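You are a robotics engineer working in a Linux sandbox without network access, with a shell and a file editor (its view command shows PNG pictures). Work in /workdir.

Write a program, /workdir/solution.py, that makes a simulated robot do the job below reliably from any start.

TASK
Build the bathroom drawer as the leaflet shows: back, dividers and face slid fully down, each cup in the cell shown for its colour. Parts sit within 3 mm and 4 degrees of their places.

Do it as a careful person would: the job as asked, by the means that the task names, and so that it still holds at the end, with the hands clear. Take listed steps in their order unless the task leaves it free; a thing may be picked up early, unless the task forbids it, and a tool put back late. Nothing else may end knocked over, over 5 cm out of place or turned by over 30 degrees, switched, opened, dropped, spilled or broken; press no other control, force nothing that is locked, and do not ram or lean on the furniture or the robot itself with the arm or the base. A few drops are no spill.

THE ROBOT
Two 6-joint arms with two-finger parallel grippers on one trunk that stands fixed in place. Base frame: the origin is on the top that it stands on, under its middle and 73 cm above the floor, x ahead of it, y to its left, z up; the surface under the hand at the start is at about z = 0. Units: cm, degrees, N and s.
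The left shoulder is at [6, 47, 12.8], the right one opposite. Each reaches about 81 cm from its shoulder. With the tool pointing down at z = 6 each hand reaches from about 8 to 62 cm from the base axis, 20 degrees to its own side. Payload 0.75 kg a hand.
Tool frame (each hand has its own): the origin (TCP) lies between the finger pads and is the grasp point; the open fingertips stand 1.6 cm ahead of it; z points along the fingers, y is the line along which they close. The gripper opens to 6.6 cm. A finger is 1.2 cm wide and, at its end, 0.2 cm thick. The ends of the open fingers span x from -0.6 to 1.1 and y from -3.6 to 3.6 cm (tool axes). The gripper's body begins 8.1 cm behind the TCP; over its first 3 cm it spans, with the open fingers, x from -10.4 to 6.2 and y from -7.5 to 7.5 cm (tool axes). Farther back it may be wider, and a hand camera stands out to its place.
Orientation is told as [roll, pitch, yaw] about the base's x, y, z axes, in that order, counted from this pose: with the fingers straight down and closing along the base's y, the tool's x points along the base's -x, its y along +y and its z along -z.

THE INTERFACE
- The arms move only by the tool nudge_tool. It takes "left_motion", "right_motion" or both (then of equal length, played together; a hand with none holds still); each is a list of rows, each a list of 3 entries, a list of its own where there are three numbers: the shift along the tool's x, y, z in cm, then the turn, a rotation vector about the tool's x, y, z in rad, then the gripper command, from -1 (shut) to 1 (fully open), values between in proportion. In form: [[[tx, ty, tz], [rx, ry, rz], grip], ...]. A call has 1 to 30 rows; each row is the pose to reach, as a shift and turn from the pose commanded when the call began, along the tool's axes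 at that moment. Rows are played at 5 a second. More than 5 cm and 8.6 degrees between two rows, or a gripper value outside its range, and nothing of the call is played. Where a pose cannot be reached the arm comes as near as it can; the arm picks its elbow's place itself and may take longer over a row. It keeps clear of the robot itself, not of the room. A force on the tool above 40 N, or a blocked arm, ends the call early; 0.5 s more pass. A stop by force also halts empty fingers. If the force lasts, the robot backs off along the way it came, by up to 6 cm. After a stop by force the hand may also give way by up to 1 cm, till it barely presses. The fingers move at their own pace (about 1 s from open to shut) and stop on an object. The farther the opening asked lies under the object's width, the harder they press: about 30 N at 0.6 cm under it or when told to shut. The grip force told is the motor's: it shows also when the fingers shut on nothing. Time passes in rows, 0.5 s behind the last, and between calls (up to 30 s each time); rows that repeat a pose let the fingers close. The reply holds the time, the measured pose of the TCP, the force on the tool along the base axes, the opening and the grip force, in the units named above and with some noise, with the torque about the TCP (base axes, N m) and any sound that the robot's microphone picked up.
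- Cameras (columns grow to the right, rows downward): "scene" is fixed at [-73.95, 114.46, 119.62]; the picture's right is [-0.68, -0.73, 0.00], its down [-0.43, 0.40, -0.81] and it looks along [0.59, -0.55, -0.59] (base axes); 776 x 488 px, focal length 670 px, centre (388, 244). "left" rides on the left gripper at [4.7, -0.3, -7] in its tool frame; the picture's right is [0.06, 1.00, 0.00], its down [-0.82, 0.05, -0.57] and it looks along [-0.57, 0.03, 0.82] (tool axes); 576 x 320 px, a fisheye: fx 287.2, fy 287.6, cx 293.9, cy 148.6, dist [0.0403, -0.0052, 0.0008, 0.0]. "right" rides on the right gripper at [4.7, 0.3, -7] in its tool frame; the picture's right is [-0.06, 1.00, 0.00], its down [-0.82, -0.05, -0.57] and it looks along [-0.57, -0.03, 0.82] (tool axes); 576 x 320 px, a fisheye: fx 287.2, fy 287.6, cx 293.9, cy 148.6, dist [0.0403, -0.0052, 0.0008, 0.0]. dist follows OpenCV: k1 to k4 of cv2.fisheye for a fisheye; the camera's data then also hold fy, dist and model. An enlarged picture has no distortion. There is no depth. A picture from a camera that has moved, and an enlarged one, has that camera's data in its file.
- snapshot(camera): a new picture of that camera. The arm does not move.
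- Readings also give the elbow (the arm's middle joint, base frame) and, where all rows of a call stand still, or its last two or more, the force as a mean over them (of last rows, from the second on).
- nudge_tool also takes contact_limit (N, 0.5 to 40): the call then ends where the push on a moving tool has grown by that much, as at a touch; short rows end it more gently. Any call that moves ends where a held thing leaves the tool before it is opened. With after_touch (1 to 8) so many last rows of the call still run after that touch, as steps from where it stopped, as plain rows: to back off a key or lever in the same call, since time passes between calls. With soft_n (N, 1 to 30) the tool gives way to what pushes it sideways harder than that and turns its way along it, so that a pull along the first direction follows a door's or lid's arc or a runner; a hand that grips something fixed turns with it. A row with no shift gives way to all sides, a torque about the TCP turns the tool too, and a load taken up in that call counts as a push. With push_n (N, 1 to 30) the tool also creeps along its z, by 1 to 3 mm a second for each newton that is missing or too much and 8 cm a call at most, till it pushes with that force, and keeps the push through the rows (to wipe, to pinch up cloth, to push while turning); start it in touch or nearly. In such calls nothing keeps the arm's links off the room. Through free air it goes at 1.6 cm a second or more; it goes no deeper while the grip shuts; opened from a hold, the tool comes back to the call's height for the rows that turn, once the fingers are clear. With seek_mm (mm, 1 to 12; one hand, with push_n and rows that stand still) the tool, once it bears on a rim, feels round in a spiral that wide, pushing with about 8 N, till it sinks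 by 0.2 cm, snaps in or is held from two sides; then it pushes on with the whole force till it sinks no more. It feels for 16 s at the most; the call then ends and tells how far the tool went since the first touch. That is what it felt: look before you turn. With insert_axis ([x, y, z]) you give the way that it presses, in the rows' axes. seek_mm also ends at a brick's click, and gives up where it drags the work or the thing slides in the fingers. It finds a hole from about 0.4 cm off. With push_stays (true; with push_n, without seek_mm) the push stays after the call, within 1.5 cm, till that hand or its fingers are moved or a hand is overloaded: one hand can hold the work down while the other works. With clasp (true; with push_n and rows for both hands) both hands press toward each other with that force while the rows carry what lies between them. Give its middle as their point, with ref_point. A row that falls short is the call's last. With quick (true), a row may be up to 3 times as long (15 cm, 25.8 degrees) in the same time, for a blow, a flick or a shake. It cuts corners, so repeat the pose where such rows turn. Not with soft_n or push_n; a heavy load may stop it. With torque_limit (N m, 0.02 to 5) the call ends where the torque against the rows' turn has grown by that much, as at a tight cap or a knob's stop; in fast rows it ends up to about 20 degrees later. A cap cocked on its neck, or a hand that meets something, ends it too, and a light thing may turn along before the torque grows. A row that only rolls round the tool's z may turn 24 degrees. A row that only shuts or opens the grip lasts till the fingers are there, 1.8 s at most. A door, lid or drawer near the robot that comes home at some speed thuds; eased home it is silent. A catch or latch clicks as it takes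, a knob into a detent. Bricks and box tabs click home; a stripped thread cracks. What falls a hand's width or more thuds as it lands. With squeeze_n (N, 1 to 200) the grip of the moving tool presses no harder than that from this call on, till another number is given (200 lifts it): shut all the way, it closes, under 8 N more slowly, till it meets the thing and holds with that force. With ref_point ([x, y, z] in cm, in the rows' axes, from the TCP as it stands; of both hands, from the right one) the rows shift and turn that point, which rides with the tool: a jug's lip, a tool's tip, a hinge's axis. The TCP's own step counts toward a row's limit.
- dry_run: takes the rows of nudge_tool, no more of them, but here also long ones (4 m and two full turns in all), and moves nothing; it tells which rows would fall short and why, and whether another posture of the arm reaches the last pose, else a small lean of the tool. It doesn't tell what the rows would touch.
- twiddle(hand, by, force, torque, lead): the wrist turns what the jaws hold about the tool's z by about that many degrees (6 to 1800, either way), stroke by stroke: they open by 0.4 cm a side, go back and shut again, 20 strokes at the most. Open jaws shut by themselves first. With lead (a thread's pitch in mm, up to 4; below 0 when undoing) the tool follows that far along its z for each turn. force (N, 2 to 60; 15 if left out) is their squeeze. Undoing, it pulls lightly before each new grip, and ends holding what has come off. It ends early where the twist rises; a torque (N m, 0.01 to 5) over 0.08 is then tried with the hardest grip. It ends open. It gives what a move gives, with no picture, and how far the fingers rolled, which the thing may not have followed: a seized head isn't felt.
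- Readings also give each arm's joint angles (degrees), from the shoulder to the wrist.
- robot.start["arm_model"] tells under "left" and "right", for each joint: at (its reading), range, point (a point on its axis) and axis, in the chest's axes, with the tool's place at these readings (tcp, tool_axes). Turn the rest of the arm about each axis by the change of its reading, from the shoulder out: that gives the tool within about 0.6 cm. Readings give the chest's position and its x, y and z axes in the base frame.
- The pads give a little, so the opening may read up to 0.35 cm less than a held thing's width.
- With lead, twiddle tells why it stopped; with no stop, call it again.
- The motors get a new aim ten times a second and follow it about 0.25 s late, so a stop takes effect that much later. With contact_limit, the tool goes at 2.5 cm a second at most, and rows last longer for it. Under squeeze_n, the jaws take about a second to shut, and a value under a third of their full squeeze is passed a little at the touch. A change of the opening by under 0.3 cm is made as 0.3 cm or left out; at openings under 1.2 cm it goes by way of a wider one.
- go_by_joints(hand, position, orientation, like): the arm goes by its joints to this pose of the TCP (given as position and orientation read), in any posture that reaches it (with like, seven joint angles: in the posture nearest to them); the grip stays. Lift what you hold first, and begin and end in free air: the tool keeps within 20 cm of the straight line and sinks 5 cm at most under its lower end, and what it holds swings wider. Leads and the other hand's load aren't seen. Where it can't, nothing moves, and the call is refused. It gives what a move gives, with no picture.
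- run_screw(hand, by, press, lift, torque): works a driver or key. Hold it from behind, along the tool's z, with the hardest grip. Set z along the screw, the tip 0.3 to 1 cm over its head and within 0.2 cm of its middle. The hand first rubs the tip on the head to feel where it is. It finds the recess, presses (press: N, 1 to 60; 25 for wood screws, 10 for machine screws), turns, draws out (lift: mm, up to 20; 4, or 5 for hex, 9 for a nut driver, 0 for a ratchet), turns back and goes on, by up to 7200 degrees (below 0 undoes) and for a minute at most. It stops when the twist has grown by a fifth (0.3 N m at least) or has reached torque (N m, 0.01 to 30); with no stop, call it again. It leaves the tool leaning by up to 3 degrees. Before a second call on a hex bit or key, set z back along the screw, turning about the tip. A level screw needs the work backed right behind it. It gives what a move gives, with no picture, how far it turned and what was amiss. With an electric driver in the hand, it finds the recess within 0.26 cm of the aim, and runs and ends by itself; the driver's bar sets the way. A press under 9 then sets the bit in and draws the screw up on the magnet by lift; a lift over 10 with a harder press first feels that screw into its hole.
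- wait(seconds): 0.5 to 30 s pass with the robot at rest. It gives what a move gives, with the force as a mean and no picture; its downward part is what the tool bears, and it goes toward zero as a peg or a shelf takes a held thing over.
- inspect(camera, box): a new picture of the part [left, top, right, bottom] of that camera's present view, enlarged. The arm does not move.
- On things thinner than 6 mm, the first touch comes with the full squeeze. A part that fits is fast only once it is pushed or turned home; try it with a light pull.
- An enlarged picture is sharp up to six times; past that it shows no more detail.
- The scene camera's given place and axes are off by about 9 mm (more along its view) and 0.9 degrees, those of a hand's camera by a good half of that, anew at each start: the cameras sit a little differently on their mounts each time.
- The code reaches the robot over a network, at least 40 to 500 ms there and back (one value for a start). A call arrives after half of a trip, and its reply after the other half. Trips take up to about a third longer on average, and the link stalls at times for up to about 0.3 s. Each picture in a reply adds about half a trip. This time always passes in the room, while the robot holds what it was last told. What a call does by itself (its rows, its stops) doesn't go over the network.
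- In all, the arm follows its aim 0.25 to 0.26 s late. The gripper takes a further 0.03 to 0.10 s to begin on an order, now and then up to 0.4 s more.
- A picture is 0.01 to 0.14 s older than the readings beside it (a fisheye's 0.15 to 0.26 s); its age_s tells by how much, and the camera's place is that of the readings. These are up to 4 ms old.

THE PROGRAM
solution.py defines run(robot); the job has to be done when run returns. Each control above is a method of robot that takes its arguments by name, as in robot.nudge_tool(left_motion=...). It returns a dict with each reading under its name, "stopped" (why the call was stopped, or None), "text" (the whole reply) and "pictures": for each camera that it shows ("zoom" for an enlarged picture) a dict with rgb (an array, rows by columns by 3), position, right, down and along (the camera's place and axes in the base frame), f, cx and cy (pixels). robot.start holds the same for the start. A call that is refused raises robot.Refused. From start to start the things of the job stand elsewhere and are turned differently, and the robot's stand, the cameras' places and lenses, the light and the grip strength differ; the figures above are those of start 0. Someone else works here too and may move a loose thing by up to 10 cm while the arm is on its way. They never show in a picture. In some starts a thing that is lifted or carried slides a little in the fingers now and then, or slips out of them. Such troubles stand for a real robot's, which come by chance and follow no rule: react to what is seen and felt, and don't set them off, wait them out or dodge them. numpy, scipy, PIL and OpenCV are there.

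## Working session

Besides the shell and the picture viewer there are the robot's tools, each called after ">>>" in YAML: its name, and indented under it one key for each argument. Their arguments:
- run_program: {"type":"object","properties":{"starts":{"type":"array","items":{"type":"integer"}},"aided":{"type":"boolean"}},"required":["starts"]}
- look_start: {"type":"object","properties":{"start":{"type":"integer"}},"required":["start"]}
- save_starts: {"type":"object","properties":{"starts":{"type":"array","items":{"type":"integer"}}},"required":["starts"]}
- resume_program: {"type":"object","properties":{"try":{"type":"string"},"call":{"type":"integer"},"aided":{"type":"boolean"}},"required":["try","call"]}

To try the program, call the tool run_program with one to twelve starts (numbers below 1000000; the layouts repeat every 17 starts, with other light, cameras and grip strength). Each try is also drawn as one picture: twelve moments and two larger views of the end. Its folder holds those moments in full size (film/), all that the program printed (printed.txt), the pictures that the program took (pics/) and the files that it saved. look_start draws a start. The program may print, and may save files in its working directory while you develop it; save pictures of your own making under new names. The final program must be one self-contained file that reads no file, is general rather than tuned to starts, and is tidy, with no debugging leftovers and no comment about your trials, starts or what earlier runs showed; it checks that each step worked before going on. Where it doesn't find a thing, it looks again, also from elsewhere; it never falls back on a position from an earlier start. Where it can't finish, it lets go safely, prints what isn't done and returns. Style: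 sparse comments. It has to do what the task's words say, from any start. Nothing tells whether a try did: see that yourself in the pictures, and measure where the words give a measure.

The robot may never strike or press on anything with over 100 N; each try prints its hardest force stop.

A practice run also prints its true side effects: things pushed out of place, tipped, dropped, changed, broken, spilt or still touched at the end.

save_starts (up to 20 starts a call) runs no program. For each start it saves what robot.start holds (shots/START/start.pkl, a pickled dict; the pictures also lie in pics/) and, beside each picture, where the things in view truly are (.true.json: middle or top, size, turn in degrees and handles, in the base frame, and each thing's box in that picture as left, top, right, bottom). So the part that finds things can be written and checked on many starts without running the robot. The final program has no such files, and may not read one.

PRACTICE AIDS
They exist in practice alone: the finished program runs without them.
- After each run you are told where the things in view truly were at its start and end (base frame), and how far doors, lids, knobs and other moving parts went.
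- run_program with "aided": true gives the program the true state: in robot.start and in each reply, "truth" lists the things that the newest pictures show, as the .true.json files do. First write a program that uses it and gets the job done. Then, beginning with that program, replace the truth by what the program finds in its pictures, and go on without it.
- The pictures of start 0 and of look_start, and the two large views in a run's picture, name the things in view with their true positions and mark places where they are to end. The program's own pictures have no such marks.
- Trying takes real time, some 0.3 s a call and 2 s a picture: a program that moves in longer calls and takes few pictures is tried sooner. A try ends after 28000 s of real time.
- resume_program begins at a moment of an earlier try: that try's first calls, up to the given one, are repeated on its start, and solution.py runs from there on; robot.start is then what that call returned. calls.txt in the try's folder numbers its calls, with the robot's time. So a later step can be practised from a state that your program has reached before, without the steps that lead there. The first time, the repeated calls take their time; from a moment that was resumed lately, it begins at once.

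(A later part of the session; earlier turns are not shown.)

View /workdir/view/m.png

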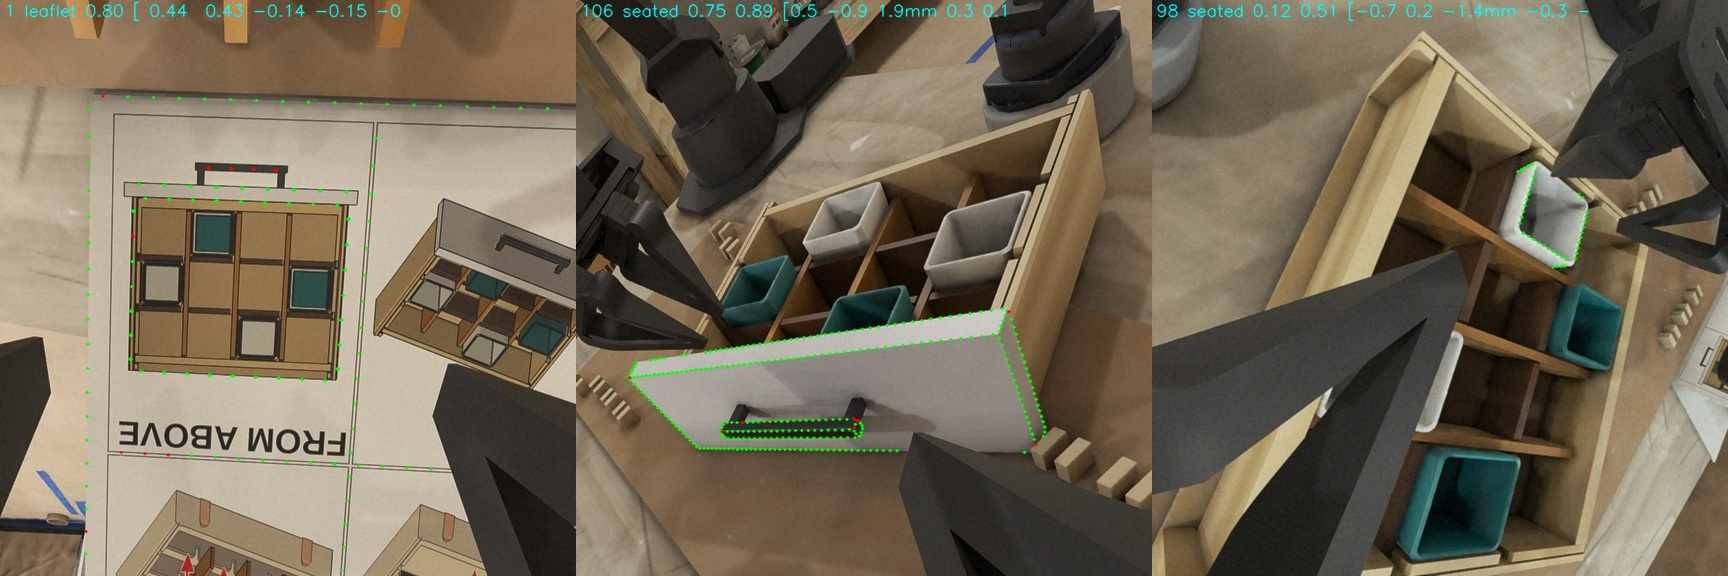

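```bash
cd /workdir && wc -l src/*.py && cat src/a_geom.py src/b_vision.py
```

```text
   155 src/a_geom.py
   362 src/b_vision.py
   132 src/c_parts.py
   274 src/d_arm.py
   165 src/e_plan.py
   218 src/f_scene.py
   226 src/g_grasp.py
   226 src/h_find.py
   253 src/i_handle.py
   156 src/j_job.py
  2167 total
import copy
import functools
import heapq
import itertools
import math

import cv2
import numpy as np
from scipy.spatial.transform import Rotation

# ---------------------------------------------------------------- geometry

EX, EY, EZ = np.eye(3)
DOWN = np.diag([-1.0, 1.0, -1.0])
rad, deg, inv = np.radians, np.degrees, np.linalg.inv


def unit(v):
    v = np.asarray(v, float)
    return v / (np.linalg.norm(v) + 1e-12)


def rot(v):
    return cv2.Rodrigues(np.asarray(v, float).reshape(3, 1))[0]


def rotvec(R):
    return Rotation.from_matrix(R).as_rotvec()


def rx(a):
    c, s = math.cos(rad(a)), math.sin(rad(a))
    return np.array([[1, 0, 0], [0, c, -s], [0, s, c]])


def ry(a):
    c, s = math.cos(rad(a)), math.sin(rad(a))
    return np.array([[c, 0, s], [0, 1, 0], [-s, 0, c]])


def rz(a):
    c, s = math.cos(rad(a)), math.sin(rad(a))
    return np.array([[c, -s, 0], [s, c, 0], [0, 0, 1]])


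def pose(p=(0, 0, 0), R=None):
    T = np.eye(4)
    T[:3, 3] = p
    if R is not None:
        T[:3, :3] = R
    return T


def apply(T, P):
    return np.asarray(P, float) @ T[:3, :3].T + T[:3, 3]


def shifted(T, d):
    return pose(T[:3, 3] + d, T[:3, :3])


def gap(A, B):
    """Distance in cm and angle in degrees between two poses."""
    c = (np.trace(A[:3, :3].T @ B[:3, :3]) - 1) / 2
    return float(np.linalg.norm(A[:3, 3] - B[:3, 3])), math.degrees(math.acos(max(-1, min(1, c))))


def blend(A, B, t):
    R = A[:3, :3] @ rot(t * rotvec(A[:3, :3].T @ B[:3, :3]))
    return pose(A[:3, 3] + t * (B[:3, 3] - A[:3, 3]), R)


def yaw_of(T):
    return math.degrees(math.atan2(T[1, 0], T[0, 0]))


def tilt_of(T):
    return math.degrees(math.acos(max(-1, min(1, T[2, 2]))))


def wrap(a, period=360):
    return (a + period / 2) % period - period / 2


def axes_zy(z, y):
    z = unit(z)
    y = unit(y - z * np.dot(y, z))
    return np.column_stack([np.cross(y, z), y, z])


def tool_pose(position, orientation):
    r, p, y = orientation
    return pose(position, rz(y) @ ry(p) @ rx(r) @ DOWN)


def tool_angles(T):
    return Rotation.from_matrix(T[:3, :3] @ DOWN).as_euler("xyz", degrees=True)


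class Chain:
    """Kinematics of one arm; joints as read, without the dummy third one."""

    def __init__(self, model, chest):
        keep = [0, 1, 3, 4, 5, 6]
        points = np.array(model["point"], float)
        self.limits = np.array(model["range"], float)[keep]
        self.shoulder = points[1] + np.asarray(chest, float)
        self.sign = float(np.sign(model["axis"][0][2]))
        self.upper = np.linalg.norm(points[3] - points[1])
        self.fore = np.linalg.norm(points[5] - points[3])
        self.hand = np.linalg.norm(np.array(model["tcp"]) - points[5])
        d = rz(-self.sign * model["at"][0]) @ (points[3] - points[1])
        self.crank = math.degrees(math.atan2(d[0], d[2])) - model["at"][1]

    def links(self, q):
        s = self.sign
        R1 = rz(s * q[0])
        elbow = self.shoulder + R1 @ ry(q[1] + self.crank)[:, 2] * self.upper
        R3 = R1 @ ry(q[1] + q[2])
        wrist = elbow + R3[:, 2] * self.fore
        R = R3 @ rz(s * q[3]) @ ry(q[4]) @ rz(s * q[5])
        return elbow, wrist, pose(wrist + R[:, 2] * self.hand, R)

    def fk(self, q):
        return self.links(q)[2]

    def solve(self, T, margin=3.0):
        s = self.sign
        d = T[:3, 3] - T[:3, 2] * self.hand - self.shoulder
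        r, dist = math.hypot(d[0], d[1]), np.linalg.norm(d)
        c = (dist ** 2 - self.upper ** 2 - self.fore ** 2) / (2 * self.upper * self.fore)
        if abs(c) >= math.cos(rad(4 * margin)):
            return []
        bend = math.acos(c)
        lift = math.atan2(r, d[2]) - math.atan2(self.fore * math.sin(bend), self.upper + self.fore * c)
        q1 = math.degrees(math.atan2(d[1], d[0]))
        q2 = math.degrees(lift) - self.crank
        q3 = math.degrees(bend) + self.crank
        W = (rz(q1) @ ry(q2 + q3)).T @ T[:3, :3]
        q5 = math.degrees(math.acos(max(-1, min(1, W[2, 2]))))
        q4 = math.degrees(math.atan2(W[1, 2], W[0, 2]))
        q6 = math.degrees(math.atan2(W[2, 1], -W[2, 0]))
        found = [np.array([s * q1, q2, q3, s * q4, q5, s * q6]),
                 np.array([s * q1, q2, q3, s * wrap(q4 + 180), -q5, s * wrap(q6 + 180)])]
        return [q for q in found if self.room(q) >= margin]

    def room(self, q):
        return float(min((q - self.limits[:, 0]).min(), (self.limits[:, 1] - q).min()))

    def ik(self, T, near=None, margin=3.0):
        found = self.solve(T, margin)
        if near is None:
            found = [q for q in found if q[4] > 0]
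            return found[0] if found else None
        return min(found, key=lambda q: np.abs(q - near).max(), default=None)


# ---------------------------------------------------------------- edge models and pictures

class Body:
    """Solid boxes and the edges to look for; rounded edges count only where they are the outline."""

    def __init__(self, boxes, edges, spacing=0.5, outline=(), solid=None):
        self.boxes = np.sort(np.array(boxes, float).reshape(-1, 2, 3), axis=1)
        self.solid = self.boxes if solid is None else np.sort(np.array(solid, float), axis=1)
        edges = list(edges) + [o[:2] for o in outline]
        self.edges = np.array(edges, float).reshape(-1, 2, 3)
        points, along, index = [], [], []
        for k, (a, b) in enumerate(self.edges):
            length = np.linalg.norm(b - a)
            n = max(1, int(round(length / (spacing if length > 3 else 0.3))))
            points.append(a + np.outer((np.arange(n) + 0.5) / n, b - a))
            along.append(np.tile((b - a) / length, (n, 1)))
            index.append(np.full(n, k))
        self.points, self.along, self.index = np.vstack(points), np.vstack(along), np.concatenate(index)
        sides = np.zeros((len(self.edges), 2, 3))
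        sides[len(sides) - len(outline):] = np.reshape([o[2:] for o in outline], (-1, 2, 3))
        self.sides = sides[self.index]
        self.enough = (0.18 if len(outline) else 0.3) * len(self.points)
        self.low, self.high = self.solid[:, 0].min(0), self.solid[:, 1].max(0)
        self.middle = (self.low + self.high) / 2
        self.corners = np.array(list(itertools.product(*zip(self.low, self.high))))


def box_edges(low, high):
    corners = list(itertools.product(*zip(low, high)))
    return [(a, b) for a, b in itertools.combinations(corners, 2)
            if sum(u != v for u, v in zip(a, b)) == 1]


def hidden_by(boxes, T, points, eye, shrink=0.03):
    Ti = inv(T)
    P, E = apply(Ti, points), apply(Ti, eye)
    d = P - E
    d = np.where(np.abs(d) < 1e-9, 1e-9, d)[:, None, :]
    t0, t1 = (boxes[None, :, 0] + shrink - E) / d, (boxes[None, :, 1] - shrink - E) / d
    near, far = np.minimum(t0, t1).max(2), np.maximum(t0, t1).min(2)
    return ((near < far) & (near < 1) & (far > 0)).any(1)


def camera_pose(picture):
    u, _, vt = np.linalg.svd(np.column_stack([picture["right"], picture["down"], picture["along"]]))
    return pose(picture["position"], u @ vt)


class View:
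    """An undistorted picture with its camera's pose as read."""

    def __init__(self, picture):
        self.rgb = np.ascontiguousarray(picture["rgb"], np.uint8)
        self.f, self.c = float(picture["f"]), np.array([picture["cx"], picture["cy"]], float) - 0.5
        self.read = camera_pose(picture)
        self.T = self.read.copy()
        self.size = np.array(self.rgb.shape[1::-1])
        self.blocked = np.zeros(self.rgb.shape[:2], bool)
        log = np.log(self.rgb.astype(np.float32) + 14)
        mix = np.array([[0.3, 0.5, 0.2], [1.1, -1.1, 0], [0.4, 0.4, -0.8]], np.float32)
        self.feature = cv2.GaussianBlur(log @ mix.T, (0, 0), 0.8)
        self.explained, self.maps, self.others = self.blocked.copy(), {}, []

    def pixels(self, C):
        return self.f * C[..., :2] / np.maximum(C[..., 2:], 1e-3) + self.c

    def project(self, P):
        return self.pixels(apply(inv(self.T), P))

    def rays(self, uv):
        d = (np.asarray(uv, float) - self.c) / self.f
        d = np.concatenate([d, np.ones(d.shape[:-1] + (1,))], -1) @ self.T[:3, :3].T
        return d / np.linalg.norm(d, axis=-1, keepdims=True)

    def on_level(self, uv, z):
        d = self.rays(uv)
        return self.T[:3, 3] + d * ((z - self.T[2, 3]) / np.minimum(d[..., 2:], -1e-3))

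    def shows(self, uv, border=3):
        ok = ((uv > border) & (uv < self.size - 1 - border)).all(-1)
        ij = np.where(ok[..., None], uv, 0).astype(int)
        return ok & ~self.blocked[ij[..., 1], ij[..., 0]]

    def colours(self, uv, image=None):
        uv = np.asarray(uv, np.float32).reshape(-1, 1, 2)
        image = self.rgb if image is None else image
        return cv2.remap(image, uv, None, cv2.INTER_LINEAR, borderMode=cv2.BORDER_REPLICATE)[:, 0]

    def edge_maps(self, blur):
        """Edge strength by direction, saturated and spread over about `blur` pixels."""
        if blur not in self.maps:
            smooth = cv2.GaussianBlur(self.feature, (0, 0), 0.7)
            gx, gy = (cv2.Sobel(smooth, cv2.CV_32F, a, 1 - a, scale=1 / 8) for a in (1, 0))
            xx, yy, xy = (gx * gx).sum(2), (gy * gy).sum(2), (gx * gy).sum(2)
            strength = (xx + yy) / (xx + yy + 0.03 ** 2) * 255
            strength[self.blocked | self.explained] = 0
            angle = (deg(0.5 * np.arctan2(2 * xy, xx - yy)) % 180).astype(np.uint8)
            kernel = cv2.getStructuringElement(cv2.MORPH_ELLIPSE, (2 * int(blur) + 1,) * 2)
            maps = []
            for k in range(12):
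                near = np.exp(-(wrap(np.arange(256) + 0.5 - 15 * k, 180) / 14) ** 2).astype(np.float32)
                m = cv2.GaussianBlur(strength * cv2.LUT(angle, near), (0, 0), 1.0).astype(np.uint8)
                maps.append(cv2.GaussianBlur(cv2.dilate(m, kernel), (0, 0), 0.6 * blur))
            self.maps[blur] = np.array(maps)
        return self.maps[blur]

    def edge_scores(self, P, D, poses, blur):
        """Edge support of sample points for each of many poses in the camera's frame."""
        maps, poses = self.edge_maps(blur), np.asarray(poses, np.float32)
        P, D, scores = P.astype(np.float32), D.astype(np.float32), []
        for part in np.array_split(poses, max(1, len(poses) * len(P) // 200000)):
            Rt = part[:, :3, :3].transpose(0, 2, 1)
            C, A = P @ Rt + part[:, None, :3, 3], D @ Rt
            uv = self.pixels(C)
            t = A[..., :2] * C[..., 2:] - C[..., :2] * A[..., 2:]
            bins = np.rint(np.arctan2(t[..., 0], -t[..., 1]) * (12 / np.pi)).astype(int) % 12
            ok = ((uv >= 0) & (uv < self.size - 1)).all(-1) & (C[..., 2] > 1)
            ij = np.where(ok[..., None], uv + 0.5, 0).astype(int)
            scores.append((maps[bins, ij[..., 1], ij[..., 0]] * ok).mean(1) / 255)
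        return np.concatenate(scores)

    def nearest_edges(self, uv, normal, reach):
        """Offsets along the normals to the most plausible edges, and their weights."""
        n = int(reach) + 2
        steps = np.arange(-n, n + 1, dtype=np.float32)
        tangent = normal[:, ::-1] * [-1, 1]
        profile = 0
        for side in (-2.0, 0.0, 2.0):
            grid = (uv + side * tangent)[:, None] + steps[None, :, None] * normal[:, None]
            profile = profile + cv2.remap(self.feature, grid.astype(np.float32), None, cv2.INTER_LINEAR,
                                          borderMode=cv2.BORDER_REPLICATE) / 3
        g = np.linalg.norm(profile[:, 2:] - profile[:, :-2], axis=2) / 2
        left, mid, right = g[:, :-2], g[:, 1:-1], g[:, 2:]
        offset = steps[2:-2] + 0.5 * (left - right) / np.minimum(left - 2 * mid + right, -1e-9)
        merit = mid ** 2 / (mid ** 2 + 0.03 ** 2) * ((mid >= left) & (mid > right) & (mid > 0.011))
        best = np.argmax(merit * np.exp(-np.minimum(np.abs(offset) / (0.8 * reach), 9) ** 2), 1)
        rows = np.arange(len(uv))
        weight = merit[rows, best]
        return np.where(weight > 0, offset[rows, best], 0), weight


class Thing:
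    def __init__(self, body, T, name=""):
        self.body, self.T, self.name = body, T, name
        self.goal = self.colour = None

    @property
    def middle(self):
        return apply(self.T, self.body.middle)


def visible_samples(view, thing, others=()):
    P = apply(thing.T, thing.body.points)
    C = apply(inv(view.T), P)
    facing = (thing.body.sides * (apply(inv(thing.T), view.T[:3, 3]) - thing.body.points)[:, None]).sum(2)
    keep = np.flatnonzero((C[:, 2] > 2) & view.shows(view.pixels(C)) & (facing.prod(1) <= 0))
    for other in [thing] + [o for o in others if o is not thing] + view.others:
        if len(keep):
            keep = keep[~hidden_by(other.body.boxes, other.T, P[keep], view.T[:3, 3])]
    return keep


def edge_lines(view, thing, keep):
    """Pixels and normals of edge samples, how fully they show, their world points and the pixels' gradients by those."""
    P = apply(thing.T, thing.body.points[keep])
    C = apply(inv(view.T), P)
    A = thing.body.along[keep] @ (view.T[:3, :3].T @ thing.T[:3, :3]).T
    t = A[:, :2] * C[:, 2:] - C[:, :2] * A[:, 2:]
    length = np.linalg.norm(t, axis=1, keepdims=True) + 1e-9
    normal = t[:, ::-1] * [-1, 1] / length
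    G = np.column_stack([normal, -(normal * C[:, :2]).sum(1) / C[:, 2]]) * (view.f / C[:, 2:])
    return view.pixels(C), normal, np.clip(length[:, 0] / C[:, 2] / 0.4, 0, 1), P, G @ view.T[:3, :3].T


def match_edges(view, thing, keep, reach):
    uv, normal, shown, P, G = edge_lines(view, thing, keep)
    offset, weight = view.nearest_edges(uv, normal, reach)
    return offset, weight * shown, P, G


def crowding(body, keep):
    return np.sqrt(1 + np.bincount(body.index[keep])[body.index[keep]] / 8)


def vagueness(view, thing, others):
    """How far off, in cm, a thing's corners may be when fitted in this view."""
    keep = visible_samples(view, thing, others)
    H = np.eye(6) * 2.0
    if len(keep) >= 3:
        _, _, shown, P, G = edge_lines(view, thing, keep)
        J = np.hstack([G, np.cross(P - thing.middle, G) / np.linalg.norm(thing.body.high - thing.body.middle)])
        H += J.T @ (J * (shown / crowding(thing.body, keep))[:, None])
    return math.sqrt(np.trace(inv(H)))


class Free:
    """A pose that a fit may change, with how far it is thought to be off (cm, degrees)."""

    def __init__(self, owners, pivot, shift, turn, axes=None):
        self.owners = owners if isinstance(owners, list) else [owners]
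        self.pivot = np.array(pivot, float)
        self.sigma = np.concatenate([np.broadcast_to(shift, 3), rad(np.broadcast_to(turn, 3))])
        self.axes = np.eye(3) if axes is None else axes
        self.moved = np.zeros(6)

    def motion(self, step):
        R = rot(self.axes @ step[3:])
        return pose(self.pivot + self.axes @ step[:3] - R @ self.pivot, R)

    def move(self, step):
        M = self.motion(step)
        for owner in self.owners:
            owner.T = M @ owner.T
        self.pivot = self.pivot + self.axes @ step[:3]
        self.moved = self.moved + step


def refine(pairs, frees, others=(), reaches=(10, 6, 4, 2.5, 2.5)):
    """Fit the free poses to the edges of (view, thing) pairs; returns their covariance."""
    n = 6 * len(frees)
    prior = np.concatenate([1 / f.sigma ** 2 for f in frees])
    H = np.diag(prior)
    for reach in reaches:
        rows, offsets, weights = [np.zeros((0, n))], [np.zeros(0)], [np.zeros(0)]
        for view, thing in pairs:
            keep = visible_samples(view, thing, others)
            if len(keep) < 3:
                continue
            offset, weight, P, G = match_edges(view, thing, keep, reach)
            J = np.zeros((len(keep), n))
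            for k, free in enumerate(frees):
                sign = any(o is thing for o in free.owners) - any(o is view for o in free.owners)
                J[:, 6 * k:6 * k + 6] = sign * np.hstack([G @ free.axes, np.cross(P - free.pivot, G) @ free.axes])
            rows.append(J), offsets.append(offset), weights.append(weight / crowding(thing.body, keep))
        J, r, w = np.vstack(rows), np.concatenate(offsets), np.concatenate(weights)
        moved = np.concatenate([f.moved for f in frees])
        step = np.zeros(n)
        for scale in (0.6 * reach, 0.35 * reach, 0.25 * reach, 0.25 * reach):
            k = w / (1 + ((r - J @ step) / scale) ** 2) ** 2 / max(0.7, 0.2 * reach) ** 2
            H = J.T @ (J * k[:, None]) + np.diag(prior)
            step = np.linalg.solve(H, J.T @ (k * r) - prior * moved)
        for k, free in enumerate(frees):
            free.move(step[6 * k:6 * k + 6])
    return inv(H)


def support(view, thing, others=()):
    """Share of the thing's visible edge samples that lie on an edge, and their number."""
    keep = visible_samples(view, thing, others)
    if len(keep) < 3:
        return 0.0, 0
    offset, weight, _, _ = match_edges(view, thing, keep, 2.5)
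    return float(np.mean(np.sqrt(weight) * np.exp(-(offset / 1.3) ** 2))), len(keep)


def motions(free, steps):
    R = Rotation.from_rotvec(steps[:, 3:] @ free.axes.T).as_matrix()
    M = np.tile(np.eye(4), (len(steps), 1, 1))
    M[:, :3, :3], M[:, :3, 3] = R, free.pivot + steps[:, :3] @ free.axes.T - R @ free.pivot
    return M


def search(pairs, free, others=(), blur=5, count=4000, tries=4):
    """Find a pose that may be far off: score random guesses, improve the best, keep the one that fits."""
    rng = np.random.default_rng(1)
    samples = []
    for view, thing in pairs:
        keep = visible_samples(view, thing, others)
        if len(keep) >= 3:
            samples.append((view, thing, keep))
    total = sum(len(keep) for _, _, keep in samples)
    if not total:
        return 0.0
    samples = [(v, t, keep[::1 + total // 220]) for v, t, keep in samples]

    def score(steps, spread):
        M, result = motions(free, steps), 0
        for view, thing, keep in samples:
            between = inv(M) if any(o is view for o in free.owners) else M
            result = result + len(keep) * view.edge_scores(
                thing.body.points[keep], thing.body.along[keep], inv(view.T) @ between @ thing.T, spread)
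        return result / sum(len(s[2]) for s in samples) - 0.002 * ((steps / free.sigma) ** 2).sum(1)

    steps = rng.normal(size=(count, 6)) * free.sigma
    steps[0] = 0
    steps = steps[np.argsort(-score(steps, blur))[:12]]
    for width, spread in ((0.3, blur), (0.2, blur), (0.12, blur), (0.08, 2), (0.05, 2)):
        cloud = steps[:, None] + rng.normal(size=(len(steps), 50, 6)) * free.sigma * width
        cloud[:, 0] = steps
        scores = score(cloud.reshape(-1, 6), spread).reshape(len(steps), -1)
        steps = cloud[np.arange(len(steps)), scores.argmax(1)]
    start = [o.T for o in free.owners], free.pivot, free.moved
    results = []
    for step in [np.zeros(6), *steps[np.argsort(-scores.max(1))[:tries]]]:
        free.move(step)
        refine(pairs, [free], others, (7, 5, 3.5, 2.5))
        shares = np.array([support(v, t, others) for v, t in pairs])
        fit = shares[:, 0] @ shares[:, 1] / max(shares[:, 1].sum(), 0.7 * total)
        results.append((fit - 0.002 * ((free.moved / free.sigma) ** 2).sum(),
                        ([o.T for o in free.owners], free.pivot, free.moved)))
        restore(free, start)
    fit, best = max(results, key=lambda r: r[0])
    restore(free, best)
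    return float(fit)


def restore(free, state):
    for owner, T in zip(free.owners, state[0]):
        owner.T = T
    free.pivot, free.moved = state[1:]


def explain(view, things):
    """Leaves the edges of known things out of later searches in this picture."""
    mask = np.zeros(view.blocked.shape, np.uint8)
    for thing in things:
        keep = visible_samples(view, thing, things)
        P, D = apply(thing.T, thing.body.points[keep]), 0.3 * thing.body.along[keep] @ thing.T[:3, :3].T
        ends = np.stack([view.project(P - D), view.project(P + D)], 1)
        cv2.polylines(mask, list(np.rint(ends).astype(np.int32)), False, 1, 5)
    view.explained, view.maps = mask > 0, {}


def sweep(views, body, rests, spots, blur=6, samples=70):
    """Edge evidence for a body in each resting pose (rows) with its middle over each spot (columns)."""
    total, weight = np.zeros((2, len(rests), len(spots)))
    tiles = np.unique(np.floor(spots[:, :2] / 14), axis=0, return_inverse=True)[1].ravel()
    for tile in np.unique(tiles):
        here = np.flatnonzero(tiles == tile)
        for k, rest in enumerate(rests):
            poses = np.tile(rest, (len(here), 1, 1))
            poses[:, :3, 3] += spots[here]
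            middles = apply(rest, body.middle) + spots[here]
            for view in views:
                seen = view.shows(view.project(middles), 15)
                if not seen.any():
                    continue
                keep = visible_samples(view, Thing(body, shifted(rest, spots[here[seen]].mean(0))))
                if len(keep) < 20:
                    continue
                keep = keep[np.linspace(0, len(keep) - 1, samples).astype(int)]
                total[k, here[seen]] += view.edge_scores(body.points[keep], body.along[keep],
                                                         inv(view.T) @ poses[seen], blur)
                weight[k, here[seen]] += 1
    return total / (weight + 0.4)


def resting(body, R):
    """The body turned by R, lying on z = 0 with its middle over the origin."""
    corners = np.array([c for box in body.solid for c in itertools.product(*zip(*box))]) @ R.T
    return pose([*-(R @ body.middle)[:2], -corners[:, 2].min()], R)


def grid(xs, ys, step):
    return np.array([(x, y, 0) for x in np.arange(*xs, step) for y in np.arange(*ys, step)], float)


def fit_of(views, thing, others):
    shares = np.array([(0, 0)] + [support(view, thing, others) for view in views])
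    return float(shares[:, 0] @ shares[:, 1] / max(shares[:, 1].sum(), thing.body.enough))
```

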